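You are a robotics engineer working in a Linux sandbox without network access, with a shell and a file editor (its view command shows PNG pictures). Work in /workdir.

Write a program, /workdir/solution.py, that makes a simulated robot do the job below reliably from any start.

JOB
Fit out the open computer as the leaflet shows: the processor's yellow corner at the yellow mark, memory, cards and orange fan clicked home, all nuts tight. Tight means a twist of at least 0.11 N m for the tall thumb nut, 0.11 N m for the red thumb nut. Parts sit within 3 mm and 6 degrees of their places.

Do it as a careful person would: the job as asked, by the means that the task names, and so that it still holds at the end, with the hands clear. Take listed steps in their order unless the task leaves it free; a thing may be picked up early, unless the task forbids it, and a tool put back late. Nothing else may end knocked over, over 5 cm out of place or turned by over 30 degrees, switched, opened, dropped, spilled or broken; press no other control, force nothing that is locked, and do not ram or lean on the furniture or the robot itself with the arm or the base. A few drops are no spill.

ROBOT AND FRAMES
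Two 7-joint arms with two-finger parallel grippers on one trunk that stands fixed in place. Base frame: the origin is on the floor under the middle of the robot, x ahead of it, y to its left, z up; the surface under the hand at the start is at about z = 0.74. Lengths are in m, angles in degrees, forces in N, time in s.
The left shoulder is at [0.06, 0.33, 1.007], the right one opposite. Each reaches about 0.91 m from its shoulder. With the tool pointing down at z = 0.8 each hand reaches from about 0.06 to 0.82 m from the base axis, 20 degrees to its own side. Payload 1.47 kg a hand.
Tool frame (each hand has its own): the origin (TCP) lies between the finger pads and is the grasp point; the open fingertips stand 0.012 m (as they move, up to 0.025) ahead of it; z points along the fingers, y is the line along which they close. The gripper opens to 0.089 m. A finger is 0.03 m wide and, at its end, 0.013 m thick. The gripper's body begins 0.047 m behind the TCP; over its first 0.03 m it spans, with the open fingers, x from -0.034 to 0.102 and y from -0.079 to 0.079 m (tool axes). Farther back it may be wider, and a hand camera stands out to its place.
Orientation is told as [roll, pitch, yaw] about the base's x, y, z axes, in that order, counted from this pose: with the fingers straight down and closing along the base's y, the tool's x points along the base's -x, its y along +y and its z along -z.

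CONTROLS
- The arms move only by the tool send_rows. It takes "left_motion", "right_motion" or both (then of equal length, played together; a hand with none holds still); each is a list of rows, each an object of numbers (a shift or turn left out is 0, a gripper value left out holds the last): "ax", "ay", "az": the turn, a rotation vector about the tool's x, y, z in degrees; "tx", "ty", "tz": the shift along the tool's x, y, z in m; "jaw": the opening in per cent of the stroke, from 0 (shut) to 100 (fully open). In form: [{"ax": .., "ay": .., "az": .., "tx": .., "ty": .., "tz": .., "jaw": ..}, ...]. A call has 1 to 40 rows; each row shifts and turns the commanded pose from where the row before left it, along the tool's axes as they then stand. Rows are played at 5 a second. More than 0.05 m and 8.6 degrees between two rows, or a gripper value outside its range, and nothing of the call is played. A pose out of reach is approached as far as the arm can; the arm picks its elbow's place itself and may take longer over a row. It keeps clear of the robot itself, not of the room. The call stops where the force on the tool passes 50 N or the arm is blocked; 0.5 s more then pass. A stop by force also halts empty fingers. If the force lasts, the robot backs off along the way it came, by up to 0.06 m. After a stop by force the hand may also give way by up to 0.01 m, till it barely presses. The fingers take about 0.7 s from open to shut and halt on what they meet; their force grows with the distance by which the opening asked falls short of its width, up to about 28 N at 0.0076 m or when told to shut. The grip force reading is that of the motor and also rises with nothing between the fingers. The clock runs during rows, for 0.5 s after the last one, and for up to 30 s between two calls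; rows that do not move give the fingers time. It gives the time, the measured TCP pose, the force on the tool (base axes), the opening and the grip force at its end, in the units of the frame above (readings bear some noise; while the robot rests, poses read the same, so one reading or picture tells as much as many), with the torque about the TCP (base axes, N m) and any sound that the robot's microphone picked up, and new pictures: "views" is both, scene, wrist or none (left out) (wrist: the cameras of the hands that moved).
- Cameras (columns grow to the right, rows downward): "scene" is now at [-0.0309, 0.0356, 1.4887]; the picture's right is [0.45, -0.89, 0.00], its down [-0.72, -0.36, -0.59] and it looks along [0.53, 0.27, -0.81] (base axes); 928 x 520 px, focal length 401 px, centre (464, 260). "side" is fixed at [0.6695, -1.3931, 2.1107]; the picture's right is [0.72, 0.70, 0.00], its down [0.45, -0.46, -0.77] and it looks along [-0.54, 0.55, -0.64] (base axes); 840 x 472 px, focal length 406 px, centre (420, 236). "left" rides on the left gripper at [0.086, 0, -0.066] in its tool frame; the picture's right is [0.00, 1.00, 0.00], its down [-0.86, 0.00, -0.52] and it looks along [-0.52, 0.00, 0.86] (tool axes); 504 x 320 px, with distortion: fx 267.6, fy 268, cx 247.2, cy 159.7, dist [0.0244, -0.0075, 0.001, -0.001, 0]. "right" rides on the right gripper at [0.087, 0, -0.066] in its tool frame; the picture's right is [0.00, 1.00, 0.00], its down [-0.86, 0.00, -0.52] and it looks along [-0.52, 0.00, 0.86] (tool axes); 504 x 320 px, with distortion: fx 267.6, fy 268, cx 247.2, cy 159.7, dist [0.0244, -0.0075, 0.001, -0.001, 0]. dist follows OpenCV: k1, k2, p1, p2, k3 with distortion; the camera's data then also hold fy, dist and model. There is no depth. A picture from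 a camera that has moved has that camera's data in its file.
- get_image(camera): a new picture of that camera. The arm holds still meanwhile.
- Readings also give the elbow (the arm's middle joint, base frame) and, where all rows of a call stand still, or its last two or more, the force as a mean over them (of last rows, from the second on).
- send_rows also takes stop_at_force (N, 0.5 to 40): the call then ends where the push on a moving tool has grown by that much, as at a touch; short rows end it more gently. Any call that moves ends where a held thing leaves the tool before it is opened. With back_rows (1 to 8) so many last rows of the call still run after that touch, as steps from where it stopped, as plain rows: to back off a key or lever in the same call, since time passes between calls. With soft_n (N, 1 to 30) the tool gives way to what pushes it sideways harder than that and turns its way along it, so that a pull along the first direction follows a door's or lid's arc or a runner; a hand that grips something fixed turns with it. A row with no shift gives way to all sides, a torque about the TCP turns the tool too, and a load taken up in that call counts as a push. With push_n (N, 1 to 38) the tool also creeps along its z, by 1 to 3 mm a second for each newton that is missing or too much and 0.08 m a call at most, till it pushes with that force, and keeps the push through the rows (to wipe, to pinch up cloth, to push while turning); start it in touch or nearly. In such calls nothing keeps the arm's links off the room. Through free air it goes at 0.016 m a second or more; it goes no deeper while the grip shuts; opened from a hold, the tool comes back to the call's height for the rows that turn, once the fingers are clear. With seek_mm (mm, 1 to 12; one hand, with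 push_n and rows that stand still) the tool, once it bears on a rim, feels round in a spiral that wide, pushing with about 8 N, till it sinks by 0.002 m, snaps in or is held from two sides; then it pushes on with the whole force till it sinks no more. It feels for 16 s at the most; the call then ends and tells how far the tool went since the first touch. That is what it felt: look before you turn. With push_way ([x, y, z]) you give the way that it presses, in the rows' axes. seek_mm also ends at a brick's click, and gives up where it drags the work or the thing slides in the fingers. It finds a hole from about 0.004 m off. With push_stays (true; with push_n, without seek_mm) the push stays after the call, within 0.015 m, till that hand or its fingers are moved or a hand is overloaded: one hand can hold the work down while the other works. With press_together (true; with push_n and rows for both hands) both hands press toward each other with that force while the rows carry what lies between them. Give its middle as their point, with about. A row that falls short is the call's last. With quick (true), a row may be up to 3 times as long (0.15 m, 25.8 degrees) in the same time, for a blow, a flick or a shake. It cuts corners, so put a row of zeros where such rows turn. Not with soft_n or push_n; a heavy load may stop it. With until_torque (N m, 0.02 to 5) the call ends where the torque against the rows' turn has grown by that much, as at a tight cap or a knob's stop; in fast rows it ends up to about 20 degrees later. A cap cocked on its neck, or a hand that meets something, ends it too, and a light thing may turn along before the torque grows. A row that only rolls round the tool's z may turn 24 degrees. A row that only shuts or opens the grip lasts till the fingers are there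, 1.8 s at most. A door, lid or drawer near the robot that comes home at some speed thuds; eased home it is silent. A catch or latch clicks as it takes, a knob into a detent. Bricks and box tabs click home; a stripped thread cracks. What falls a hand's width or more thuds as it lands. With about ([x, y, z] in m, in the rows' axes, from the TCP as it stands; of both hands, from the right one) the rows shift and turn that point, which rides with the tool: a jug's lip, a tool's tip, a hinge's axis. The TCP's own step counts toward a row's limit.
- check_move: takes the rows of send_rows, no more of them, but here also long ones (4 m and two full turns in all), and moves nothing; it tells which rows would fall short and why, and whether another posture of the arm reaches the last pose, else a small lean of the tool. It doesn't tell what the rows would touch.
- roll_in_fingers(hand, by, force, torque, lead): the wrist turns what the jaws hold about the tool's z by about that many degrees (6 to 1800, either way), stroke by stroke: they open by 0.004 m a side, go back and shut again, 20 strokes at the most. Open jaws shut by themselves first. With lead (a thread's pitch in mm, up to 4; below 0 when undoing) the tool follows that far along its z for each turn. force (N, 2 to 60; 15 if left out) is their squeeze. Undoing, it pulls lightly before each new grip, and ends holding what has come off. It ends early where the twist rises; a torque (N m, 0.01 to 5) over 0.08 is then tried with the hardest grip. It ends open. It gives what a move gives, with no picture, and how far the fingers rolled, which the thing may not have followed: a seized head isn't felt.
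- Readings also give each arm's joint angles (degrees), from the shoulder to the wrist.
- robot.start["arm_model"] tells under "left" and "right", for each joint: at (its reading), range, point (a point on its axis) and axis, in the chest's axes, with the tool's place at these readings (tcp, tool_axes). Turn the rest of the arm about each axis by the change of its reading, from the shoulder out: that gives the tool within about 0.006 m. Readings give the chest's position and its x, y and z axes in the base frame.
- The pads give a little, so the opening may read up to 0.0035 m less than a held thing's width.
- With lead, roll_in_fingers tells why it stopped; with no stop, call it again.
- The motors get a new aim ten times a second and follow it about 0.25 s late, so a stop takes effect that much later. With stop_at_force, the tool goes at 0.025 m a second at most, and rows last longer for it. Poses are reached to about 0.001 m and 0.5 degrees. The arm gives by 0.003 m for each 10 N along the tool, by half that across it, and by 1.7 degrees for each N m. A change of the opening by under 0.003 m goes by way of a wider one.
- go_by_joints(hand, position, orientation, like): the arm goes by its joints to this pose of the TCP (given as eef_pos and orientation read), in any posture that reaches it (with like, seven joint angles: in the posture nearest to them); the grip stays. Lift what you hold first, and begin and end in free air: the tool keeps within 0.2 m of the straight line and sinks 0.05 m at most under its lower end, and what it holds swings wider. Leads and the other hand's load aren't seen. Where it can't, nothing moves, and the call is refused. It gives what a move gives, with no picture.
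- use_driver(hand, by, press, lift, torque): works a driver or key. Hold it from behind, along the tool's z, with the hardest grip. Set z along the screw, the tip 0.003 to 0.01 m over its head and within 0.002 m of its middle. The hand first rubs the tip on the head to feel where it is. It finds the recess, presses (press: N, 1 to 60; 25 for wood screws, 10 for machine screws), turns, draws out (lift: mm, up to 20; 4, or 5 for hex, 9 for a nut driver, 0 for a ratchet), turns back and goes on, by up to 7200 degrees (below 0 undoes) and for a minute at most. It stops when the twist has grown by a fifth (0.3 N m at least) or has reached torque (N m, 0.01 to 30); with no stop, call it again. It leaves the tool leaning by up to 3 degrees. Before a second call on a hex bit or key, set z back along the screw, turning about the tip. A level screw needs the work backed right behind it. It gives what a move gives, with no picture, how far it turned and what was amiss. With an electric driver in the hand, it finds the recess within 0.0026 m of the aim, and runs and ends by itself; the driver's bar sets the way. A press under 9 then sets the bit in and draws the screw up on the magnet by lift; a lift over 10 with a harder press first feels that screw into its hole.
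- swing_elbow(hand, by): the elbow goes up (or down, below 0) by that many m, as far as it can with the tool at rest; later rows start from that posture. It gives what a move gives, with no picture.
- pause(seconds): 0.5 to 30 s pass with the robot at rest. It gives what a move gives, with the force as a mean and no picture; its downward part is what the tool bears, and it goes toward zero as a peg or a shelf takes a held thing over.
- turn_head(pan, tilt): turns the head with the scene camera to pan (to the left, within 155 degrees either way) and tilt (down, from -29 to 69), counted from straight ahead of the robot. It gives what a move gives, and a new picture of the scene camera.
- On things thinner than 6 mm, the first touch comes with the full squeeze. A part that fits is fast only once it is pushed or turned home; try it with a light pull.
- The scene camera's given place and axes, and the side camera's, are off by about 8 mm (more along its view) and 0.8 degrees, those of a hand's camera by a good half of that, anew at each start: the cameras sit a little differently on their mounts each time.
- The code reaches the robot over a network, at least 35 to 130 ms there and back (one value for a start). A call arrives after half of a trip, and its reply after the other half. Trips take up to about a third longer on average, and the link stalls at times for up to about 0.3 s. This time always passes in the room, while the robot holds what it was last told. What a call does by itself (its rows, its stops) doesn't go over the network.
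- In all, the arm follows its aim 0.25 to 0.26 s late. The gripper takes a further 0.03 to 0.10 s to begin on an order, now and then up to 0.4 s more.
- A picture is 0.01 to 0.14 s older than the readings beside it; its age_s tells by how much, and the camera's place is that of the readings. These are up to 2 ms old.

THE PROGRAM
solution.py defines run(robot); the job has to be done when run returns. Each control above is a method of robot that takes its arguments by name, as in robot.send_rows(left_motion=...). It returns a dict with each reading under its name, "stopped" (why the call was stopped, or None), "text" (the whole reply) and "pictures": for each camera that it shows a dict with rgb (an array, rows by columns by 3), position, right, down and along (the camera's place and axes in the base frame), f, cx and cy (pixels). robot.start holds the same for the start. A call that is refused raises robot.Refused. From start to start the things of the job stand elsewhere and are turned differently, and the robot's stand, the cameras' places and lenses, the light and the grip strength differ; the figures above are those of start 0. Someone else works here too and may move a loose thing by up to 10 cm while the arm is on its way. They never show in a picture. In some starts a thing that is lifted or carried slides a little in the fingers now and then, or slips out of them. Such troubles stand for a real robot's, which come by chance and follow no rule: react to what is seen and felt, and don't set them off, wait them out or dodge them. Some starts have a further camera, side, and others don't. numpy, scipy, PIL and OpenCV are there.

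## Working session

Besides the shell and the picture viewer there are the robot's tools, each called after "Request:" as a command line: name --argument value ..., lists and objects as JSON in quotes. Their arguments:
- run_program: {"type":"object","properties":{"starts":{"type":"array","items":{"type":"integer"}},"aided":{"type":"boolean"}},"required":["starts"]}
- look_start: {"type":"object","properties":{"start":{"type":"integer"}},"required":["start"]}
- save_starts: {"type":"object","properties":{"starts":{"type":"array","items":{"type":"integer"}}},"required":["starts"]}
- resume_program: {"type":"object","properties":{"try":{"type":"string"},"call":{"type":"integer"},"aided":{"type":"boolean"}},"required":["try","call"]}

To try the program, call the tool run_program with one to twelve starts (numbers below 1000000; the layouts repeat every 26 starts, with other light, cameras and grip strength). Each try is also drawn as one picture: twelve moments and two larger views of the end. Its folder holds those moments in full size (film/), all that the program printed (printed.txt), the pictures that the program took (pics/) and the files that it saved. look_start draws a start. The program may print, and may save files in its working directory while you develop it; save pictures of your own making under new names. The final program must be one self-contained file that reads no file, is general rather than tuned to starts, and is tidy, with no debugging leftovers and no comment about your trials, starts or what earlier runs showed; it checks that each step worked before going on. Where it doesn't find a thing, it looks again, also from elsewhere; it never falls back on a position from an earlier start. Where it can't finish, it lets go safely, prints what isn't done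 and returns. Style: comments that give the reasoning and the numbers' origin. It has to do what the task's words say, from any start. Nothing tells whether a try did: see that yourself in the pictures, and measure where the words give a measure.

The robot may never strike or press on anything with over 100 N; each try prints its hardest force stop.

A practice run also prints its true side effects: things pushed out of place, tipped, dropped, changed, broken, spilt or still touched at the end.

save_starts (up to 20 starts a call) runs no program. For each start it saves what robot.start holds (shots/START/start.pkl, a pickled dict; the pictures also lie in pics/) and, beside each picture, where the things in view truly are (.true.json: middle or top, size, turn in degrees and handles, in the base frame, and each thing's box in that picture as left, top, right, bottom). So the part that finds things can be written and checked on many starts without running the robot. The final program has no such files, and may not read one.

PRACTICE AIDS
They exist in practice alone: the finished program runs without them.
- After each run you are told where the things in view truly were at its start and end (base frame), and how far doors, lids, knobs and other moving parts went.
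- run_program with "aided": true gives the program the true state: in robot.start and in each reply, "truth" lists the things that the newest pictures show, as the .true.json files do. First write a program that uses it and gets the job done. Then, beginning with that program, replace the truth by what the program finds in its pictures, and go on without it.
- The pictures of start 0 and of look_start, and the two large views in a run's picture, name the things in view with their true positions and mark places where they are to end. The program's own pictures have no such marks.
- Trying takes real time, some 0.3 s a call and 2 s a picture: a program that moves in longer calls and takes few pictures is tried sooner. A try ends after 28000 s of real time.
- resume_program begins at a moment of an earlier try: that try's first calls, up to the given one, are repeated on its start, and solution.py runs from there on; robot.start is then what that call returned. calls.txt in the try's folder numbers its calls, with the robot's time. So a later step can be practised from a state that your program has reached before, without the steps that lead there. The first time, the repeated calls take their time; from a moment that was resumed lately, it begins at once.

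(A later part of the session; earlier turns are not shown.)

```bash
cd /workdir; cat src/80_work*
```

```text
# -------------------------------------------------------------------- working
NEAR = 45  # the last look at a part is taken this far back from the grip
TOUCH = 4  # N; the least push that the noise of the force reading does not fake
TIGHT = 0.16  # N m; the task asks for 0.11
PITCH = 0.8  # mm a turn, for both kinds of nut
MISHAPS = 12  # in one step, before the work is given up


class Worker:
    """Takes the parts home, one step of the leaflet after the other."""

    def __init__(self, robot):
        self.bench = Bench(robot)
        self.eyes = Eyes(self.bench)
        self.in_the_way = None  # a part that is only being moved aside
        self.tries = 0  # how often the part in the hand has been tried in its place with this grip

    def opening(self, tool, width, thing):
        """As wide as the things round about allow, for the gripper at this pose."""
        fixed = self.bench.obstacles(thing)
        room = {spare: gaps(tool[None], width + 2 * spare - 6, fixed)[0] for spare in (8, 6, 4.5, 3)[2 * thing.fast:]}
        return width + 2 * max(room, key=lambda spare: min(room[spare], 3, room[3] - 0.2))

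    def close_in(self, hand, thing, grip):
        """Bring the open fingers round the thing, with two looks on the way; returns whether they touched."""
        bench, views = self.bench, []
        goal = planned = bench.place(thing) @ grip['T']
        hand.jaw(grip['width'] + 9 if thing.hand else self.opening(goal, grip['width'], thing))
        gate = goal @ pose(-APART * Z) if thing.hand else bench.gate(hand, goal @ pose(-(NEAR + 20) * Z), -goal[:3, 2])
        bench.travel(hand, gate, goal, alone=not thing.hand)
        thing.sure = False
        for _ in range(2):
            views.append(self.eyes.look(hand))
            self.eyes.locate(thing, views)
            if KINDS[thing.model].round and not thing.hand:  # how a nut is spun does not show
                thing.T = thing.T @ spin(Z, turn_of(inverse(thing.T) @ planned @ inverse(grip['T']))[2])
            goal = bench.place(thing) @ grip['T']
            if norm((goal - planned)[:3, 3]) > 8 or norm(turn_of(inverse(goal) @ planned)) > 9:
                raise Mishap(f'the {thing.model.name} stands otherwise than it did')
            near = goal @ pose(-NEAR * Z)
            if norm((near - hand.meant)[:3, 3]) > 1.2 and hand.slide(near, TOUCH):
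                raise Mishap(f'the hand met something on its way to the {thing.model.name}')
        # Under a thin part that lies flat, and where the table is near, the fingertips feel their way down.
        shut, now = (fingers(width).at(goal).corners()[..., 2].min() for width in (grip['width'], hand.width))
        feel = not thing.hand and (shut < TABLE + 4 or grip['thin'] and np.abs(thing.T[2, :3]).max() > 0.998)
        deeper = min(shut - TABLE, 4) + now - shut + 3.5 if feel else 1.5 * (grip['thin'] and not thing.hand)
        touched = hand.slide(goal @ pose(deeper * Z), TOUCH, step=2.5)
        if touched and (inverse(goal) @ hand.tool)[2, 3] < -4.5:
            raise Mishap(f'the fingers met something before they were round the {thing.model.name}')
        return touched

    def take(self, hand, thing, grip):
        """Grip a thing that lies somewhere or that the other hand holds."""
        bench, giver = self.bench, thing.hand
        thing.failed.append((hand, grip))
        touched = self.close_in(hand, thing, grip)
        opening = hand.width
        if touched and grip['thin']:  # the tips stay down on what bears the part while they shut
            hand.send([{}, {}, {'jaw': 0}, {}, {}, {}, {}], **hand.pushing(3, hand.aim[:3, 2]))
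        else:
            hand.jaw(0)
        # The pads give by up to 3.5 mm, and on the processor they end on its lid, which is 5 mm narrower.
        if not -3.5 - 3.5 * (thing.model is PROCESSOR) < hand.width - grip['width'] < 3:
            hand.jaw(opening)
            raise Mishap(f'the fingers did not shut on the {thing.model.name} as they should')
        T = inverse(grip['T'])
        T = shifted(T, (inverse(hand.tool) @ bench.place(thing) - T)[:3, 3] * (1, 0, 1))
        if giver:
            giver.load = None
        hand.hold(thing, grip, T)
        thing.failed.pop()
        # From the other hand, a nut may come askew and the processor with its yellow corner unseen.
        # Both are better put down and taken from the table.
        thing.sure, self.tries = True, 5 * bool(giver and KINDS[thing.model].lean == 0)
        if giver:
            giver.jaw(giver.width + 7)
        bench.rise(giver or hand)

    def release(self, hand):
        """Let go and back off; returns the thing."""
        thing = hand.let_go()
        hand.jaw(self.opening(hand.tool, hand.width, thing))
        if hand.slide(hand.aim @ pose(-NEAR * Z), 8, step=5):
            raise Mishap(f'the fingers caught on something as they left the {thing.model.name}')
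        return thing

    def put_down(self, hand, part):
        bench, thing = self.bench, hand.load
        goal = part @ inverse(thing.T)
        bench.travel(hand, bench.gate(hand, goal, Z), goal)
        # A load may have slid down in the fingers by up to 10 mm, and then touches that much sooner.
        if not hand.slide(shifted(goal, 20 * Z), TOUCH):
            hand.slide(shifted(goal, -5 * Z), TOUCH, 1.5)
        if hand.tool[2, 3] > goal[2, 3] + 12:
            bench.bumps.append(thing.model.solids.at(bench.place(thing)))
            thing.sure = False
            raise Mishap(f'the {thing.model.name} met something on its way down')
        self.release(hand)
        thing.T, thing.failed = at_rest(thing), []
        bench.rise(hand)

    def insert(self, hand, home):
        """Put the load into its place, given in the case's frame."""
        bench, thing = self.bench, hand.load
        kind, views = KINDS[thing.model], []
        self.tries += 1
        if kind.round:  # a nut is turned back first, so that the wrist has room to start it
            joints, strain = hand.arm.postures((bench.case.T @ home @ inverse(thing.T))[None])
            home = home @ spin(Z, hand.arm.roll_sign * joints[0, strain.argmin(), 6] + 120)

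        def goal(height):
            return shifted(bench.case.T @ home @ inverse(thing.T), height * Z)

        def left_to_go():
            return (hand.tool - goal(0))[2, 3]

        def seated():
            return hand.heard('snap') if kind.clicks else left_to_go() < max(kind.fall + 4, 0.6 * kind.depth)

        bench.travel(hand, bench.gate(hand, goal(kind.depth + 30), Z), goal(0))
        for height in (20, 12):  # leaves room for a load that has slid down in the fingers
            views.append(self.eyes.look(hand))
            self.eyes.locate(bench.case, views)
            above = goal((hand.meant - goal(0))[2, 3])
            thing.sure = False  # if it does not go in now, it may have slid
            if (norm((above - hand.meant)[:3, 3]) > 2 and hand.slide(above, TOUCH)) or hand.slide(goal(kind.depth + height), TOUCH):
                raise Mishap(f'the {thing.model.name} met something above its place')
        hand.slide(goal(-1.5), TOUCH, step=1 + kind.depth / 25)
        smoothly = True
        if kind.round:
            self.start_nut(hand, goal(kind.depth))
        else:
            if not (kind.clicks and seated()):
                hand.send([{}] * 8, soft_n=2, **hand.pushing(kind.push))
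            smoothly = seated() and left_to_go() < 3
            if not seated():
                hand.send([{}] * 3, seek_mm=4, **hand.pushing(kind.push))
                if not seated():
                    raise Mishap(f'the {thing.model.name} did not go in')
            if kind.clicks or not smoothly:
                hand.ease_off()
        thing.fast = kind.round or kind.clicks
        self.release(hand)
        views = [self.eyes.look(hand)]
        bench.rise(hand)
        share = self.eyes.locate_seated(thing, views + [self.eyes.look(hand)], home @ pose((kind.depth - 1) * kind.round * Z))
        thing.sure = (share > 0.3 if thing.fast else smoothly and share > 0.5) and self.is_home(thing, home)

    def start_nut(self, hand, on_stud):
        """Give the nut its first turns without letting go; a light pull then shows whether it has caught."""
        nut = hand.load
        if self.tries > 1:
            hand.send([{}] * 3, seek_mm=3, **hand.pushing(6))
        if abs((hand.tool - on_stud)[2, 3]) > 4:
            raise Mishap(f'the {nut.model.name} is not on its stud')
        path = hand.aim @ nut.T @ spin(Z, np.linspace(0, -240, 31)[1:]) @ inverse(nut.T)
        hand.follow(path, **hand.pushing(3))
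        height = hand.tool[2, 3]
        hand.send([{}] * 6, **hand.pushing(3, Z))
        if hand.tool[2, 3] > height + 3.5:
            raise Mishap(f'the {nut.model.name} did not catch its thread')

    def reach_nut(self, nut):
        """Put the open fingers round a nut on its stud, with the wrist in the middle of its range."""
        grips = KINDS[nut.model].grips
        grips = grips[grips['T'][:, 2, 2] < -0.999]
        nut.T = levelled(nut)
        hand = min(self.bench.hands, key=lambda h: h.arm.excess(nut.T @ grips['T'][0])[0] > -20)
        grip = grips[np.abs(hand.arm.postures(nut.T @ grips['T'])[0][:, 0, 6]).argmin()]
        self.close_in(hand, nut, grip)
        return hand, grip

    def roll(self, hand, grip, nut, home, turns, torque, until):
        """Roll a nut down, or with `turns` below 0 up, till the robot says `until`; returns whether it did."""
        sign = np.sign(turns)
        for _ in range(int(abs(turns) / 2.5)):
            hand.call('roll_in_fingers', hand=hand.name, by=int(900 * sign), force=20, torque=torque, lead=float(PITCH * sign))
            if hand.heard(until):
                return True
            if hand.heard('hold nothing'):
                raise Mishap(f'the {nut.model.name} is not between the fingers')
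            # The tool drifts by a mm or two in each call: back onto the nut's axis, as it is now rolled.
            height = self.miss(nut, home)[0][2]
            nut.T = shifted(nut.T, (np.clip(height - 2.5 * PITCH * sign, 0, KINDS[nut.model].depth) - height) * Z)
            hand.go(frame(-Z, unit(hand.tool[:3, 1] * (1, 1, 0)), (nut.T @ grip['T'])[:3, 3]), hand.joints)
        return False

    def screw(self, nut, home, turns):
        """Run a started nut down by so many turns, or until it is tight; returns whether it is tight and home."""
        hand, grip = self.reach_nut(nut)
        tight = self.roll(hand, grip, nut, home, turns, TIGHT, 'rose to the torque')
        nut.seat = inverse(self.bench.case.T) @ nut.T
        self.bench.rise(hand)
        self.eyes.locate_nut(nut, [self.eyes.look(hand)], home)
        return tight and self.miss(nut, home)[0][2] < 3

    def unscrew(self, nut, home):
        """Take off a nut that is cocked or turns idly; the hand is left holding it."""
        hand, grip = self.reach_nut(nut)
        nut.seat, nut.sure = None, False
        if self.roll(hand, grip, nut, home, -15, 3 * TIGHT, 'has come off'):
            hand.hold(nut, grip, inverse(grip['T']))
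            nut.sure, self.tries = True, 2  # it may sit askew, so it is better put down and gripped anew
        self.bench.rise(hand)

    def miss(self, thing, home):
        """How far a part is from its place, in mm (case axes) and in degrees."""
        kind = KINDS[thing.model]
        errors = inverse(self.bench.case.T @ home @ kind.turns) @ thing.T
        turn = angle(errors[0, :3, 2], Z) if kind.round else norm(turn_of(errors)).min()
        return (inverse(self.bench.case.T) @ thing.T - home)[:3, 3], turn

    def is_home(self, thing, home, pressed=0):
        """The task allows 3 mm and 6 degrees; a click or a thread that tightens is surer than a picture.

        Pictures can hardly tell a processor that rides on its socket's rim, 2 mm high and 2 mm off,
        so it is always `pressed` once, and twice if in doubt.
        """
        kind, (shift, turn) = KINDS[thing.model], self.miss(thing, home)
        shift[2] = max(shift[2] - kind.depth * kind.round, 0)
        if kind.clicks or kind.round:
            return (thing.fast or kind.round) and norm(shift) < 4.5 and turn < 8
        return norm(shift) < ((0, 1.8, 2.7)[pressed] if thing.model is PROCESSOR else 2.7) and turn < 5.5

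    def touch_top(self, thing, leans):
        """Set the shut fingertips of a hand down on a thing, leaning by one of these angles; returns the hand."""
        bench, up = self.bench, thing.model.normal @ thing.T[2, :3]
        top = apply(thing.T, thing.model.skin[up > up.max() - 0.1])
        turns = (spin(Z, range(0, 360, 15))[:, None] @ spin(Y, leans) @ DOWN).reshape(-1, 4, 4)
        tips = apply(turns, fingers(0).corners().reshape(-1, 3))
        lowest_ones = tips[..., 2:] < tips[..., 2:].min(1, keepdims=True) + 1
        tools = shifted(turns, np.append(top[:, :2].mean(0), top[:, 2].max()) - np.mean(tips, 1, where=lowest_ones))
        grips = np.array([(T, 0, 0, False) for T in inverse(thing.T) @ tools], GRIP)
        costs = ease(thing.T, grips, bench.obstacles(thing), bench.hands) + [[0], [OTHER_HAND]]
        h, g = np.unravel_index(costs.argmin(), costs.shape)
        hand, goal, thing.sure = bench.hands[h], tools[g], False
        if not np.isfinite(costs.min()):
            raise Mishap(f'the fingers cannot get at the {thing.model.name}')
        hand.jaw(0)
        bench.travel(hand, bench.gate(hand, goal, Z), goal)
        if not hand.slide(shifted(goal, 8 * Z), TOUCH):
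            hand.slide(shifted(goal, -12 * Z), TOUCH, 1.5)
        if hand.tool[2, 3] > goal[2, 3] + 15:
            raise Mishap(f'the hand met something on its way to the {thing.model.name}')
        return hand

    def drag(self, thing):
        """Draw a part that cannot be gripped where it lies over the table, toward the robot and into the open."""
        bench, fixed, thing.failed = self.bench, self.bench.obstacles(thing), []
        ways = np.vstack([length * spin(Z, range(0, 360, 15))[:, :3, 0] for length in (30, 60, 90)])
        ends = shifted(thing.T, ways)
        room, edge = bench.room_at(thing.model, ends, fixed, 100 * Z)
        free = (bench.room_at(thing.model, ends, fixed, -0.9 * ways)[0] > 0) & (edge > 0)
        if lowest(thing.model, thing.T) > TABLE + 3 or not free.any():
            thing.sure = False
            raise Mishap(f'there is no way to grip the {thing.model.name}')
        hand = self.touch_top(thing, range(-60, 61, 15))
        tools = shifted(hand.aim, ways + 2 * Z)
        crowded = np.maximum(3 - clearance(gripper(0), tools, fixed, -ways), 0)
        crowded += 10 * np.isinf(hand.arm.course(fixed, shifted(tools, -ways / 2), tools)[1].min(1))
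        cost = norm(ends[:, :3, 3] - hand.arm.shoulder) - room - np.minimum(edge, 30) + 100 * crowded
        k = np.where(free, cost, np.inf).argmin()
        hand.follow(shifted(hand.aim, np.outer(np.arange(1, 21) / 20, ways[k])), **hand.pushing(6))
        thing.T = ends[k]
        bench.rise(hand)

    def press(self, thing, home):
        """Draw the top of a part that is nearly home over its place; press till it clicks, or rub it round till it drops in."""
        bench, kind, hand = self.bench, KINDS[thing.model], self.touch_top(thing, (0, -15, 15, -30, 30))
        seat = min(bench.case.T @ home @ kind.turns, key=lambda T: stray(thing, T))
        tips = hand.tool @ pose(fingertip(0) * Z)
        toward = (seat @ inverse(thing.T) @ tips - tips)[:3, 3] * (1, 1, 0)
        way = np.outer(np.minimum(np.arange(24) / 6, 1), toward)
        if kind.clicks:
            if norm(toward) > 3:
                hand.follow(shifted(hand.aim, way[:8]), **hand.pushing(3))
            hand.send([{}] * 10, soft_n=2, **hand.pushing(kind.push))
            # A part that takes the whole push at the height of its seat without a click has clicked before.
            thing.fast = hand.heard('snap') or self.miss(thing, home)[0][2] < 1 and norm(toward) < 3
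            hand.ease_off()
        else:
            hand.follow(shifted(hand.aim, way + 2 * spin(Z, np.arange(24) * 30)[:, :3, 0]), **hand.pushing(kind.push))
        bench.rise(hand)

    def carry_on(self, hand, plan):
        """Do the cheapest thing with the part in the hand."""
        bench, thing = self.bench, hand.load
        if thing.model is not plan.model or thing is self.in_the_way:
            cost, part = Plan(bench, thing.model, HOMES[thing.model]).spot(hand, aside=True)
            self.in_the_way = None
        else:
            inserts = plan.insert_costs(grip_of(hand))[bench.hands.index(hand), :, 0] + FAILED * self.tries
            cost, part = plan.spot(hand) if inserts.min() > plan.regrip.min() else (np.inf, None)
            if min(inserts.min(), cost) > plan.hand_over + 4:
                plan.allow_handover()
                price, meeting, grip = plan.meeting(hand)
                if price < min(inserts.min(), cost):
                    plan.hand_over += 8  # so that it is not passed to and fro
                    plan.iterate()
                    goal = meeting @ inverse(thing.T)
                    bench.travel(hand, goal, goal @ pose(-APART * Z))
                    return self.take(bench.other(hand), thing, grip)
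                cost, part = plan.spot(hand)
            if inserts.min() < cost:
                return self.insert(hand, plan.home @ plan.kind.turns[inserts.argmin()])
        if part is None:
            cost, part = plan.spot(hand, aside=True)
        if part is None:
            raise Mishap(f'there is no place to put the {thing.model.name}')
        self.put_down(hand, part)
        plan.put_down += 3 * (thing.model is plan.model)  # nor put down and taken up for ever
        plan.iterate()

    def fetch(self, plan):
        """Take the part of the planned kind that is easiest to get, or else what lies in its way."""
        bench = self.bench
        things = [t for t in bench.things if t.model is plan.model and t.seat is None]
        found = [t for t in things if t.T is not None]
        dropped = [t for t in bench.things if t.model.loose and t.T is None and not t.sought]
        if dropped or not found:  # what was dropped may lie in the way of the others
            return self.eyes.inspect((dropped + things)[0])
        found = [t for t in found if bench.in_case(t)] or found  # one that fell into the case is in the way there
        picks = [(*plan.pick(t), t) for t in found]
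        if min(pick[0] for pick in picks) > plan.hand_over + 4:
            plan.allow_handover()
            picks = [(*plan.pick(t), t) for t in found]
        cost, hand, grip, thing = min(picks, key=lambda pick: pick[0] + 20 * len(self.lying_on(pick[3])))
        if not thing.sure:
            return self.eyes.inspect(thing)
        others = self.lying_on(thing)
        if not others and cost > plan.hand_over + 20:
            near = [t for t in bench.lying if t is not thing and norm((t.T - thing.T)[:3, 3]) < 220]
            others = [t for t in near if plan.pick(thing, t)[0] < cost - 12]
        for other in others:
            if (thing.model, other.model) == (NETWORK, GRAPHICS):  # the leaflet has both cards in one step
                self.fit_part(GRAPHICS, HOMES[GRAPHICS])
                return plan.refresh()
            if not other.sure:
                return self.eyes.inspect(other)
            price, helper, hold = Plan(bench, other.model, HOMES[other.model]).pick(other, aside=True)
            if np.isfinite(price):
                self.in_the_way = other
                return self.take(helper, other, hold)
        if not np.isfinite(cost) or len(thing.failed) > 3 and lowest(thing.model, thing.T) < TABLE + 3:
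            return self.drag(thing)
        self.take(hand, thing, grip)

    def lying_on(self, thing):
        """The loose things that it would carry along if it were lifted."""
        return [t for t in self.bench.lying if t is not thing and clearance(
            thing.model.solids, shifted(thing.T, 5 * Z), t.model.solids.at(t.T), 100 * Z)[0] < -2.5]

    def recover(self):
        """Get both hands up; a load that will not come along is left where it is."""
        for hand in sorted(self.bench.hands, key=lambda h: h.load is not None):
            try:
                self.bench.rise(hand)
            except Mishap:
                if hand.load:
                    hand.let_go()
                    hand.jaw(hand.width + 6)
                hand.slide(self.bench.gate(hand, hand.aim, Z), 25)

    def near_home(self, model, home):
        """The part of this model that is in that place, or nearly so."""
        for thing in self.bench.known:
            if thing.model is model and not thing.hand:
                shift, turn = self.miss(thing, home)
                if norm(shift) < 10 and turn < 15 + 10 * KINDS[model].clicks:
                    return thing

    def fit_part(self, model, home):
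        """Look, plan, act and check until a part of this model is in that place; returns the part."""
        bench, mishaps, pressed, self.in_the_way = self.bench, 0, 0, None
        plan = Plan(bench, model, home)
        for _ in range(5 * MISHAPS):
            holder = next((hand for hand in bench.hands if hand.load), None)
            try:
                if not bench.case.sure:
                    self.eyes.inspect(bench.case)
                    bench.carry_seated()
                    plan.refresh()
                    continue
                there = self.near_home(model, home)
                if holder and not holder.load.sure:
                    self.eyes.inspect_held(holder)
                elif holder:
                    self.carry_on(holder, plan)
                elif there and there.seat is not None:
                    return there
                elif there and not there.sure:
                    self.eyes.inspect_seated(there, home)
                elif there and self.is_home(there, home, pressed):
                    there.seat = inverse(bench.case.T) @ there.T
                    return there
                elif there and pressed < 2 and not plan.kind.round:
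                    pressed += 1
                    self.press(there, home)
                elif there and plan.kind.round:
                    self.unscrew(there, home)
                else:
                    pressed = 0
                    self.fetch(plan)
            except Mishap as mishap:
                print(f'{model.name}: {mishap}')
                self.recover()
                if (mishaps := mishaps + 1) == MISHAPS:
                    break
                if bench.case.T is not None:
                    plan.refresh()
        raise Mishap(f'the {model.name} could not be put in')

    def fasten(self, model, home, turns=12.5):
        """Start a nut and run it down: by a few turns, or until it is tight."""
        for attempt in range(8):
            nut = self.fit_part(model, home)
            try:
                if attempt % 3 == 2:
                    self.unscrew(nut, home)
                elif self.screw(nut, home, turns) or turns < 10:
                    return
                else:
                    raise Mishap('it is not tight in its place')
            except Mishap as mishap:
                print(f'{model.name}: {mishap}')
                nut.seat, nut.sure = None, False
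                self.recover()
        raise Mishap(f'a {model.name} could not be tightened')

    def do(self, step, again=False):
        """One nut alone would tilt what it holds, so the first of a pair stops short of tight.

        Tightening either may ease the other, so both are tried again once the second is down.
        """
        model, home = STEPS[step]
        if again and (there := self.near_home(model, home)):
            there.seat, there.fast, there.sure = None, False, False
        if not KINDS[model].round:
            self.fit_part(model, home)
        elif STEPS[step - 1][0] is not model:
            self.fasten(model, home, 5)
        else:
            for place in (home, STEPS[step - 1][1], home):
                self.fasten(model, place)

    def work_off(self, steps):
        """Do these steps and strike them from the list.

        A pop does not tell which part has come out of its catch, so all that have clicked are pressed again.
        """
        pops, done = 0, []
        while steps:
            self.do(steps[0], steps[0] in done)
            done.append(steps.pop(0))
            before, pops = pops, sum(hand.pops for hand in self.bench.hands)
            if pops > before:
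                steps[:0] = [k for k, (model, _) in enumerate(STEPS) if KINDS[model].clicks and k not in steps]
            if pops > MISHAPS:
                raise Mishap('parts keep coming out of their catches')

    def stand_clear(self):
        """Put down whatever is still in a hand, and take the hands away."""
        for hand in sorted(self.bench.hands, key=lambda h: h.load is None):
            for _ in range(3):
                try:
                    if hand.load:
                        plan = Plan(self.bench, hand.load.model, HOMES[hand.load.model])
                        self.in_the_way = hand.load
                        self.carry_on(hand, plan)
                    self.bench.park(hand)
                    break
                except Mishap:
                    self.recover()


def run(robot):
    worker, steps = Worker(robot), list(range(len(STEPS)))
    try:
        worker.eyes.survey()
        worker.work_off(steps)
        print('All parts are in their places and all nuts are tight.')
    except Mishap as mishap:
        print(f'Stopped because {mishap}. Not done:', ', '.join(STEPS[step][0].name for step in steps))
    worker.stand_clear()
```

```bash
cd /workdir; cat src/55_parts* src/60_bench* src/70_plan*
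```

```text
# ------------------------------------------------------------- handling parts
# A grip is the tool's pose in a part's frame.  One on a block under 7 mm high is `thin`:
# there the fingertips feel for what bears the part.
GRIP = np.dtype([('T', float, (4, 4)), ('width', float), ('cost', float), ('thin', bool)])
PAD = np.array([(x, 0, z) for x in np.arange(-14, 15, 2) for z in np.arange(-29, 0, 2)])  # from the tip


def pinch(model, across, sides, x, y, z, depths=(9, 14, 22, 32), spins=(0,)):
    """Grips that close along `across` on this block of the model and come in from its `sides`."""
    block = box(ANY, x, y, z)
    half, middle = block.half[0], block.T[0, :3, 3]
    width, grips = 2 * half @ np.abs(across), []
    for side in sides:
        along = np.cross(across, side)
        deep, long = 2 * half @ np.abs(side), half @ np.abs(along)
        most = 0 if long < 12 or deep < 5 else 8 if long < 28 else long - 16
        offsets = np.unique(np.linspace(-most, most, 3 if most < 25 else 5))
        for depth, lean, offset, sign in itertools.product(
                set(np.minimum(depths, deep - (1.5 if deep < 7 else 3))), np.radians(range(-60, 61, 15)), offsets, (1, -1)):
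            tip = frame(along * np.sin(lean) - side * np.cos(lean), sign * across,
                        middle + side * (deep / 2 - depth + 14 * abs(np.sin(lean))))
            pad = apply(tip, PAD) - middle
            pad = pad[pad @ side < deep / 2]
            shift = along * (offset - np.mean(pad @ along))
            area = 4 * np.sum(np.abs((pad + shift) @ along) < long)
            cost = 60 / np.sqrt(area) + abs(offset) / 50 + abs(lean) / 2  # a wide patch holds best
            grips.append((shifted(tip, shift) @ pose(-fingertip(width) * Z), width, cost, deep < 7))
    grips = np.array(grips, GRIP)
    grips = grips[clearance(gripper(width + 1), grips['T'], model.solids, -60 * grips['T'][:, :3, 2]) > 0.15]
    grips, count = np.tile(grips, len(spins)), len(grips)
    grips['T'] = spin(Z, np.repeat(spins, count)) @ grips['T']
    return grips


class Kind:
    """How one kind of part is handled.

    pinches  the arguments of pinch() for each block that can be gripped
    rests    its axes that may point up when it is put down on the table
    depth    how far it sinks into its place, in mm
    push     the force that seats it, in N; with `clicks`, until it clicks
    fall     from how far above its seat it may be let go, in mm
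    lean     the most that the tool may lean while putting it in, in degrees
    turns    the turns about z under which it fits its place alike
    twins    other turns under which it looks and fits alike
    """

    def __init__(self, model, pinches, rests, depth, push=6, clicks=False, fall=1.5, lean=45, turns=(0, 180), twins=()):
        self.grips = np.concatenate([pinch(model, *arguments) for arguments in pinches])
        self.grips['cost'] -= self.grips['cost'].min()
        self.depth, self.push, self.clicks, self.fall, self.lean = depth, push, clicks, fall, lean
        self.turns, self.twins = spin(Z, turns), pose(turn=[0 * Z, *twins])
        self.rests = np.array([at_rest(Thing(model, inverse(frame(up, np.roll(up, 2))))) for up in rests])
        self.round = len(turns) > 4
        self.pairs = None  # the cost of a handover from each grip to each other one, once it is needed


AXES = (Z, -Z, X, -X, Y, -Y)
ABOUT_Y, ROUND = AXES[:4], range(0, 180, 30)
KINDS = {model: Kind(model, *arguments, **more) for model, arguments, more in (
    (PROCESSOR, ([(across, (Z, -Z), 19, 19, 2.25) for across in (X, Y)], (Z, -Z), 4),
     dict(push=3, fall=4, lean=0, turns=(0,))),
    (SINK, ([(across, (Z, -Z), 27, 27, (-11, 17.6), (14, 22)) for across in (X, Y)]
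            + [(X, (Y, -Y), 27, 27, (-11, 17.6), (14,))], (Z, -Z, Y, -Y), 8.5), dict(lean=30)),
    (TALL_NUT, ([(Y, (Z, X, -X), 8.7, 8.7, (7, 23), (22,), ROUND), (Y, (-Z,), 5.1, 5.1, (-23.5, -1), (22,), ROUND)],
                (Z, X), 6), dict(lean=0, turns=range(0, 360, 30))),
    (RED_NUT, ([(Y, (Z,), 10.5, 10.5, (-4.5, 9.5), (22,), ROUND), (Y, (-Z,), 10.5, 10.5, (-10, 9.5), (22,), ROUND),
                (Y, (X, -X), 10.5, 10.5, (2, 9.5), (22,), ROUND)], (Z, -Z, X), 6), dict(lean=0, turns=range(0, 360, 30))),
    (TOP_FAN, ([(across, (Z, -Z), 29.7, 29.7, 9.4, (14,)) for across in (X, Y)], AXES, 5),
     dict(push=15, clicks=True, lean=30, turns=(0, 90, 180, 270))),
    (MEMORY, ([(X, (Z,), 3.1, 46, (-9, 16.5), (14, 20)), (X, (-Z, Y, -Y), 3.1, 66.2, (-9, 16.5), (14, 20)),
               (Z, (X, -X), 3.1, 66.2, 16.5)], (X, -X), 4),
     dict(push=15, clicks=True, lean=30)),
    (NETWORK, ([(Y, (Z, -Z, X), (-1.9, 24), (-1.6, 6.4), (-2.4, 23.3), (14, 22)),
                (X, (-Y,), (-36.5, 24), (-1.6, 4.8), (-2.4, 23.3)), (X, (Y,), 36.5, (-4, 6.4), 24),
                (Z, (Y,), (2, 23.2), (-4, 6.4), (-32, 28)), (Z, (Y,), (-26, -8), (-4, 6.4), (-24.6, 28))], (Y, -Y), 4), dict(push=15, clicks=True, turns=(0,))),
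    (GRAPHICS, ([(Y, (Z, -Z, X), (-42, 52), (-8.4, 6.4), (-20, 24.6), (14, 22, 32)),
                 (Z, (-Y,), (-42, 52), (-8.3, 4.8), (-20, 24.6), (14,)),
                 (Z, (Y,), (-33.9, 49.1), (-6, 6.4), (-32, 27.7)), (Z, (Y,), (-62, -44), (-6, 6.4), (-24.6, 27.7))], (Y, -Y), 4), dict(push=15, clicks=True, turns=(0,))),
    (CASE_FAN, ([(X, (Z, Y, -Y), 12.4, 29.5, 29.6, (14, 22, 32)), (Y, (Z, X, -X), 12.4, 29.5, 29.6, (14, 22))], AXES, 20),
     dict(fall=0, twins=(90 * X, 180 * X, -90 * X))),
    (DISK, ([(Y, ABOUT_Y, 50, 4.75, 35, (14, 22, 32)), (Z, (Y, -Y), 50, 4.75, 35)], (Y, -Y), 25), dict(fall=9)),
    (BAR, ([(X, (Z, -Z), 9, 60, 5.05), (Z, (X, -X), 9, 40, 5.05, (14,))], ABOUT_Y, 16), dict(fall=3, twins=(180 * X,))),
    (SUPPLY, ([(Y, ABOUT_Y, 74.8, 20.05, 41, (22, 32, 42)), (Z, (Y, -Y), 74.8, 20.05, 41, (32,))], AXES, 17), dict(fall=3)))}

# The leaflet's steps: each part with the place of its middle in the case's frame.  Of the disks
# the middle one goes first, while there is still room for the fingers on both sides of it.
STEPS = [(model, pose(home)) for model, home in (
    (PROCESSOR, (*SOCKET, 17)), (SINK, (*SOCKET, 37)), (TALL_NUT, (-31, 7.6, 50)), (TALL_NUT, (-131, 7.6, 50)),
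    (TOP_FAN, (*SOCKET, 60.5)), (MEMORY, (-1.7, 7.6, 31)), (MEMORY, (22.3, 7.6, 31)),
    (NETWORK, (-124.7, -118.4, 46)), (GRAPHICS, (-88.5, -74.3, 46)),
    (CASE_FAN, (121.3, -16.4, 37)), (CASE_FAN, (121.3, -92.9, 37)),
    (DISK, (94.3, 69.7, 42)), (DISK, (94.3, 45.7, 42)), (DISK, (94.3, 93.7, 42)), (BAR, (66.3, 69.7, 82)),
    (RED_NUT, (66.3, 21.5, 97)), (RED_NUT, (66.3, 117.9, 97)), (SUPPLY, (-80.8, 102, 48)))]
HOMES = dict(STEPS)
# ------------------------------------------------------------------ the bench
HIGH = TABLE + 120  # hands travel above this; the tallest things, the red nuts, end 107 mm up
APART = 140  # go_by_joints refuses to bring the two hands much closer than this
FAR = 3000
FLOOR, CLUTTER = (box(ANY, FAR, FAR, (0, top)) for top in (TABLE, HIGH - 12))
PARKED = {'left': tool_pose((350, 550, 1120), (0, 0, 90)), 'right': tool_pose((300, -350, 1150), (0, 0, 90))}
# Three poses from which the left camera takes in all of the table ahead of its shoulder.
OVERVIEW = [tool_pose((455, 275, 1100), (0, 0, 40)), tool_pose((485, 355, 1100), (0, 0, -40)),
            tool_pose((480, 300, 1110), (0, 20, 180))]
# The tool's turns for looking at what lies on the table, and for looking in under the other gripper.
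FROM_ABOVE, FROM_ASIDE = ((spin(Z, range(0, 360, 30))[:, None] @ pose(turn=leans) @ DOWN).reshape(-1, 4, 4) for leans in (
    [-15 * Y, 0 * Y, 15 * Y, 30 * Y, 10 * Y + 20 * X, 10 * Y - 20 * X], [-15 * Y, -30 * Y, -45 * Y]))
# Joint steps that lift the tool and that draw it in, both without tilting it.
LIFT, TUCK = np.array([[0, -1, 0, 0, 0, 1, 0], [0, -1, 0, 1, 0, 0, 0]])


class Bench:
    """Both hands and all that is known of the table, with the ways to move among it."""

    def __init__(self, robot):
        readings = dict(robot.start)
        self.robot = robot
        self.hands = self.left, self.right = [Hand(robot, name, readings) for name in PARKED]
        self.case, self.leaflet, self.rack = Thing(CASE), Thing(LEAFLET), Thing(RACK)
        self.things = [self.case, self.leaflet, self.rack] + [Thing(model) for model in (  # the large ones are sought first
            PEG_BOARD, *sorted((model for model, _ in STEPS), key=lambda m: -m.area * len(m.skin)))]
        self.trunk = Solids.join([rod(ANY, 75, *hand.arm.shoulder[:2], (0, 900)) for hand in self.hands])
        self.room = Solids.join([FLOOR, self.trunk])
        self.x = self.y = None  # the table's extent
        self.bumps = []  # solids where a part that was being put down met something unseen

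    @property
    def known(self):
        return [t for t in self.things if t.T is not None]

    @property
    def lying(self):
        """The known parts that are neither built in nor in a hand."""
        return [t for t in self.known if t.model.loose and t.seat is None and not t.hand]

    def other(self, hand):
        return self.hands[hand is self.left]

    def place(self, thing):
        return thing.place({hand: hand.tool for hand in self.hands})

    def carry_seated(self):
        for thing in self.things:
            if thing.seat is not None:
                thing.T = self.case.T @ thing.seat

    def obstacles(self, *but):
        solids = [t.model.solids.at(t.T) for t in self.known if t not in but and not t.hand]
        if self.x is not None and self.leaflet.T is None:  # it leans somewhere at the back of the table
            solids.append(box(ANY, (self.x[0] + 430, FAR), FAR, TABLE + 310))
        return Solids.join([self.room] + solids)

    def room_at(self, model, poses, fixed, sweep):
        """For a part at these poses on the table: the gap to what stands there, and to the table's edge."""
        corners = apply(poses, model.corners)[..., :2]
        edge = np.minimum(corners - (self.x[0], self.y[0]), (self.x[1], self.y[1]) - corners).min((1, 2))
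        return clearance(model.solids, poses, fixed[fixed.corners()[..., 2].max(1) > TABLE + 1], sweep, 50), edge

    def in_case(self, thing):
        return (np.abs(inverse(self.case.T) @ thing.T)[:2, 3] < CASE.corners[:, :2].max(0)).all()

    def under_leaflet(self, spot):
        return self.leaflet.T is not None and clearance(box(ANY, 3, 3, 3), pose(spot), solids_of([self.leaflet]), 300 * Z)[0] < 0

    def set_table(self, extents):
        """Keep out of the walls, of a cabinet on the left, and of the things on the wooden table that adjoins
        on the right: its cables, its row of boxes, a microphone, a webcam and another leaflet."""
        (x0, x1), (y0, y1), slab = *extents, (TABLE - 25, TABLE)
        tops = Model('table', [box(CLOTH, *extents, slab), box(VENEER, (x0, x1), (y0 - 40, y0 - 8), slab)], 1, loose=False)
        self.things[:int(self.x is not None)] = [Thing(tops, np.eye(4))]
        self.x, self.y = extents
        self.room = Solids.join([
            FLOOR, self.trunk, box(ANY, (x1, FAR), FAR, FAR), box(ANY, FAR, (y1 + 20, FAR), FAR),
            box(ANY, (-FAR, x0 - 150), (y1 - 330, FAR), TABLE + 160), box(ANY, FAR, (-FAR, y0 - 85), TABLE + 12),
            box(ANY, (x0 + 295, FAR), (-FAR, y0 - 45), TABLE + 65),
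            box(ANY, (x0 + 330, x0 + 400), (y0 - 102, y0 - 64), TABLE + 222),
            box(ANY, (x0 + 300, FAR), (-FAR, y0 - 135), TABLE + 165), box(ANY, (x0 + 390, FAR), (-FAR, y0 - 210), TABLE + 305)])

    def passable(self, hand, start, end, fixed):
        """Whether the arm gets from one posture to the other, clear of everything.

        go_by_joints would take another way if this one strayed by 200 mm or sank by 50 mm.
        """
        share = np.linspace(0, 1, int(np.abs(end - start).max() / 4) + 3)[:, None]
        joints = start + share * (end - start)
        tools = hand.arm.tool(joints)
        path = tools[:, :3, 3]
        if (norm(path - path[0] - share * (path[-1] - path[0])).max() > 150 or path[:, 2].min() < path[[0, -1], 2].min() - 35
                or np.any((end < hand.arm.limits[0]) | (end > hand.arm.limits[1]))):
            return False
        gaps = np.minimum(clearance(hand.body(), tools, fixed, enough=10), hand.arm.room(joints, fixed))
        return gaps.min() > min(8, gaps[0] - 1, gaps[-1] - 1) and gaps[-1] > 0

    def round_about(self, hand):
        """All that a travelling hand has to keep clear of."""
        other = self.other(hand)
        return Solids.join([CLUTTER, self.obstacles(), other.body().at(other.tool), other.arm.solids(other.joints)])

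    def travel(self, hand, goal, *then, alone=True):
        """Take the hand through free air to the goal, in a posture from which rows reach the poses `then`.

        If it works `alone`, the other hand is parked first.
        """
        if alone:
            self.park(self.other(hand))
        fixed = self.round_about(hand)
        hand.meant, goal = goal, hand.arm.within_reach(goal)
        ends, strain = (a[0] for a in hand.arm.course(self.obstacles(), *(T[None] for T in (goal, *then))))
        strain = strain + np.abs(ends - hand.joints).max(1) / 200
        detours = [lift * LIFT + tuck * TUCK for tuck in (0, 20, 40) for lift in (0, 6, 14)]
        routes = [(0, ())] + list(itertools.product(detours, ((0.5,), (0, 0.5, 1))))
        for end in ends[np.argsort(strain)[:np.isfinite(strain).sum()]]:
            for detour, shares in routes:
                stops = [hand.joints + share * (end - hand.joints) + detour for share in shares]
                if all(self.passable(hand, a, b, fixed) for a, b in zip([hand.joints] + stops, stops + [end])):
                    try:
                        for stop in stops:
                            hand.go(hand.arm.tool(stop), stop)
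                        return hand.go(goal, end)
                    except Refusal:  # even from close by: it is the posture, not the way
                        break
        # The robot may have turned a joint right round; it finds its own way back, near where the tool is.
        above = hand.arm.within_reach(shifted(hand.aim, 60 * Z + 30 * unit(hand.arm.shoulder - hand.aim[:3, 3])))
        usual = hand.arm.postures(above[None])[0][0, 0]
        if np.abs(usual - hand.joints)[:6].max() > 120:
            hand.go(above, usual)
        raise Mishap('there is no free way for the arm')

    def park(self, hand):
        if norm(hand.tool[:3, 3] - PARKED[hand.name][:3, 3]) > 20:
            self.travel(hand, PARKED[hand.name], alone=False)

    def gate(self, hand, tool, way):
        """The pose along `way` from the tool pose at which the hand and its load are high enough to travel."""
        low = apply(tool, hand.body().corners().reshape(-1, 3))[:, 2].min()
        return shifted(tool, way * max(HIGH + 4 - low, 0) / max(way[2], 0.4))

    def rise(self, hand):
        """Up to travelling height: a load goes straight up, empty fingers back along their own axis."""
        beside = not hand.load and norm((hand.aim - self.other(hand).aim)[:3, 3]) < APART - 20
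        gate = self.gate(hand, hand.aim @ pose(-APART * beside * Z), Z if hand.load else -hand.aim[:3, 2])
        if norm((gate - hand.aim)[:3, 3]) > 6 and hand.slide(gate, touch=16):
            raise Mishap('the hand caught on something as it rose')
# ------------------------------------------------------------------- planning
# Costs are in points; one point is about as bad as 30 degrees of lean or a gap of only 2 mm.
PUT_DOWN, OTHER_HAND, FAILED = 6, 1, 4


def gaps(tools, width, fixed):
    """The room for a gripper that comes and goes open along its axis, and shut straight up.

    Moves are guarded, so the last 3 mm along the fingers need not be free.
    """
    tools = tools @ pose(-3 * Z)
    return np.minimum(clearance(gripper(width + 6), tools, fixed, -150 * tools[:, :3, 2], 8),
                      clearance(gripper(width), tools, fixed, 150 * Z, 8))


def ease(parts, grips, fixed, hands=(), lean=58):
    """The cost of taking or leaving a part at these poses by these grips: for each hand, or for any.

    The gaps allow for 3 mm of play beside each finger, so as a last resort they may be a little below 0.
    """
    tools = parts @ grips['T']
    shape, widths = tools.shape[:-2], np.broadcast_to(grips['width'], tools.shape[:-2]).ravel()
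    lever = norm((tools @ pose(15 * Z) - parts)[..., :2, 3]).ravel()
    tools = tools.reshape(-1, 4, 4)
    tilt = angle(tools[:, :3, 2], -Z)
    cost = np.where(tilt < lean + 7, (tilt / 30) ** 2 + lever / 25, np.inf)
    reach = [np.maximum(hand.arm.excess(tools)[0], hand.arm.excess(shifted(tools, 35 * Z))[0]) < 0 for hand in hands]
    for width in np.unique(widths):
        some = np.flatnonzero(np.isfinite(cost) & (widths == width) & (np.any(reach, 0) if hands else True))
        gap = gaps(tools[some], width, fixed)
        cost[some] += np.where(gap < -2.5, np.inf, np.interp(gap, (-2.5, -0.5, 0, 2, 6), (40, 12, 4, 1, 0)))
    costs = np.where(reach, cost, np.inf) if hands else cost[None]
    for hand, cost in zip(hands, costs):
        some = np.flatnonzero(np.isfinite(cost))
        if len(some):
            T = tools[some]
            ends = [hand.arm.within_reach(end) for end in (shifted(T, 120 * Z), T @ pose(-150 * Z))]
            cost[some] += hand.arm.course(fixed, T, *ends)[1].min(1)
    return costs.reshape(len(costs), *shape)


def ease_down(parts, grips, fixed, hands=()):
    """As ease, for putting a part down; if need be it may drop the last 6 mm."""
    cost = ease(shifted(parts, Z), grips, fixed, hands)
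    return cost if np.isfinite(cost).all() else np.minimum(cost, 5 + ease(shifted(parts, 7 * Z), grips, fixed, hands))


def apart(grip, grips):
    """The cost of a second hand taking the part by each of the grips while the first has it by `grip`."""
    gap = np.full(len(grips), -1.0)
    for width in np.unique(grips['width']):
        some = np.flatnonzero((grips['width'] == width) & (angle(grips['T'][:, :3, 2], grip['T'][:3, 2]) > 55))
        gap[some] = clearance(gripper(width + 9), grips['T'][some], gripper(grip['width'] + 7).at(grip['T']), enough=8)
    return np.where(gap < 1, np.inf, np.interp(gap, (1, 3, 8), (4, 1.5, 0)))


def grip_of(hand):
    """The grip by which the hand has its load: the planned one, unless the load has plainly slid."""
    grip, slid = hand.grip[None].copy(), hand.load.T @ hand.grip['T']
    if norm(slid[:3, 3]) > 4 or norm(turn_of(slid)) > 7:
        grip['T'] = inverse(hand.load.T)
    return grip


class Plan:
    """What it costs to get a part to its home from each grip of each hand, by value iteration.

    From a grip, the part can be put in, put down on the table to be gripped anew, or handed over.
    """

    def __init__(self, bench, model, home):
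        self.bench, self.model, self.kind, self.home = bench, model, KINDS[model], home
        self.grips = self.kind.grips
        self.put_down = PUT_DOWN
        self.hand_over = 6 + 400 / model.radius  # the smaller the part, the less room there is for two grippers
        self.rests = self.rest_costs(self.grips)
        self.refresh()

    def refresh(self):
        self.inserts = self.insert_costs(self.grips).min(1)
        self.iterate()

    def insert_costs(self, grips):
        """By hand, by the turn in which the part goes in, and by grip."""
        bench = self.bench
        fixed = bench.obstacles(*(t for t in bench.lying if t.model is self.model))
        height = -2.5 if self.kind.clicks else self.kind.fall  # for a click the last 3 mm must be free as well
        homes = shifted(bench.case.T @ self.home @ self.kind.turns, height * Z)
        return ease(homes[:, None], grips, fixed, bench.hands, self.kind.lean)

    def rest_costs(self, grips):
        """By the side on which the part lies on a bare table, and by grip."""
        return ease_down(self.kind.rests[:, None], grips, FLOOR)[0]

    def iterate(self):
        fresh = self.grips['cost'] + np.array([[0], [OTHER_HAND]])
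        self.onward = fresh + self.inserts  # for each hand that has just taken each grip
        for _ in range(3):
            self.regrip = self.put_down + (self.rests + self.onward.min(0)).min(1, keepdims=True)
            value = np.minimum(self.inserts, (self.rests + self.regrip).min(0))
            if self.kind.pairs is not None:
                value = np.minimum(value, self.hand_over + (self.kind.pairs + self.onward[::-1, None]).min(2))
            self.onward = fresh + value

    def allow_handover(self):
        """The table of all pairs of grips takes seconds, so it is only made when it is needed."""
        if self.kind.pairs is None:
            self.kind.pairs = np.array([apart(grip, self.grips) for grip in self.grips], np.float32)
            self.iterate()

    def doubts(self, thing):
        """Extra cost for each hand's grips that are like ones which have failed on this thing."""
        cost = np.zeros(self.onward.shape)
        for hand, grip in thing.failed:
            unlike = np.min([norm((self.grips['T'] - T)[:, :3].reshape(-1, 12) * np.tile([1, 1, 1, 0.03], 3))
                             for T in grip['T'] @ spin(Z, (0, 180))], 0)
            cost[self.bench.hands.index(hand)] += FAILED * np.exp(-(unlike / 0.4) ** 2)
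        return cost

    def pick(self, thing, *without, aside=False):
        """The cheapest cost, hand and grip to take the thing: to go home, or only to be put `aside`."""
        bench = self.bench
        onward = self.doubts(thing) + (self.grips['cost'] + self.rests.min(0) if aside else self.onward)
        some = np.flatnonzero(np.isfinite(onward.min(0)))
        grips = np.tile(self.grips[some], (6 if self.kind.round else 1, 1))  # a nut can be gripped at any spin
        grips['T'] = spin(Z, 5 * np.arange(len(grips))[:, None]) @ grips['T']
        cost = onward[:, None, some] + ease(thing.T, grips, bench.obstacles(thing, *without), bench.hands)
        h, *g = np.unravel_index(cost.argmin(), cost.shape)
        return cost.min(), bench.hands[h], grips[tuple(g)]

    def spot(self, hand, aside=False):
        """The cost and pose of the best place on the table to put the hand's load down."""
        bench, grip = self.bench, grip_of(hand)
        costs = self.rest_costs(grip)[:, 0] + (0 if aside else self.regrip[:, 0])
        best = np.inf, None
        fixed = Solids.join([bench.obstacles(), *bench.bumps])
        grid = floor_grid(bench.x + (50, -50), bench.y + (50, -50), 25).reshape(-1, 3) * (1, 1, 0)
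        ends = np.array([hand.tool, hand.tool if aside else bench.case.T @ self.home])
        for r in np.argsort(costs)[:3]:
            if costs[r] >= best[0] - 2:
                break
            parts = (pose(grid)[:, None] @ spin(Z, range(0, 360, 30)) @ self.kind.rests[r]).reshape(-1, 4, 4)
            parts = parts[hand.arm.excess(parts @ grip['T'])[0] < -5]
            room, edge = bench.room_at(self.model, parts, fixed, 100 * Z)
            cost = (self.put_down + np.interp(room, (7, 15, 50), (99, 1.5, 0)) + np.interp(edge, (10, 20, 70), (99, 1.5, 0))
                    + norm((parts[:, None] - ends)[..., :2, 3]).sum(1) / 300)
            # What it costs to go on from there is bounded by reach alone, and the most promising are worked out.
            onward = np.zeros(self.onward.shape) if aside else self.onward
            some = np.argsort(self.rests[r] + onward.min(0))[:40]
            tools = parts[:, None] @ self.grips['T'][some]
            bound = cost + np.min([np.where(h.arm.excess(tools)[0] < -5, (self.rests[r] + o)[some], 50).min(1)
                                   for h, o in zip(bench.hands, onward)], 0) + self.rest_costs(grip)[r, 0]
            for few in np.array_split(np.argsort(bound)[:1500], 25):
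                if not len(few) or bound[few[0]] > min(best[0] - 1, 90):
                    break
                total = cost[few] + ease_down(parts[few], grip, fixed, [hand])[0]
                few, total = few[total < best[0]], total[total < best[0]]
                total += (ease(parts[few, None], self.grips[some], fixed, bench.hands) + onward[:, None, some]).min((0, 2))
                if len(few) and total.min() < min(best[0], 90):
                    best = total.min(), parts[few[total.argmin()]]
        return best

    def meeting(self, giver):
        """The cost of handing the load over, the pose of the part for it, and the taker's grip.

        The tools point at each other across the robot's y axis, over the table and not high above it.
        """
        bench, held, taker = self.bench, grip_of(giver)[0], self.bench.other(giver)
        costs = self.hand_over + apart(held, self.grips) + (self.onward + self.doubts(giver.load))[bench.hands.index(taker)]
        fixed = Solids.join([CLUTTER, bench.obstacles()])
        spots = pose([(max(bench.x[0] + 130, 440), y, HIGH + z) for y in (20, 120) for z in (70, 130)])
        turns = (spots[:, None, None] @ spin(Z, (0, 30, -30))[:, None] @ spin(Y, range(0, 360, 30))).reshape(-1, 4, 4)
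        best = np.inf, None, None
        for g in np.argsort(costs)[:12]:
            if costs[g] >= best[0] - 1.5:
                break
            grip = self.grips[g]
            across = unit(grip['T'][:3, 2] - held['T'][:3, 2]) * (1 if giver is bench.left else -1)
            parts = turns @ inverse(frame(unit(np.cross(across, (0.36, 0.48, 0.8))), across))
            cost, arms = costs[g] + (parts[:, 2, 3] - HIGH) / 200, []
            for hand, G in ((giver, held), (taker, grip)):
                tools = parts @ G['T']
                joints, strain = hand.arm.course(fixed, tools, tools @ pose(-APART * Z))
                cost += strain.min(1) + (1 + tools[:, 2, 2]) + 99 * (hand.arm.excess(tools)[0] > 0)
                cost += 99 * (clearance(gripper(G['width']), tools, fixed, -APART * tools[:, :3, 2]) < 12)
                arms.append([(hand.arm, q) for q in joints[range(len(parts)), strain.argmin(1)]])
            for k in np.argsort(cost)[:10]:
                one, two = (arm.solids(q) for arm, q in (a[k] for a in arms))
                if cost[k] < min(best[0], 90) and clearance(one, np.eye(4), two)[0] > 20:
                    best = cost[k], parts[k], grip
        return best
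```

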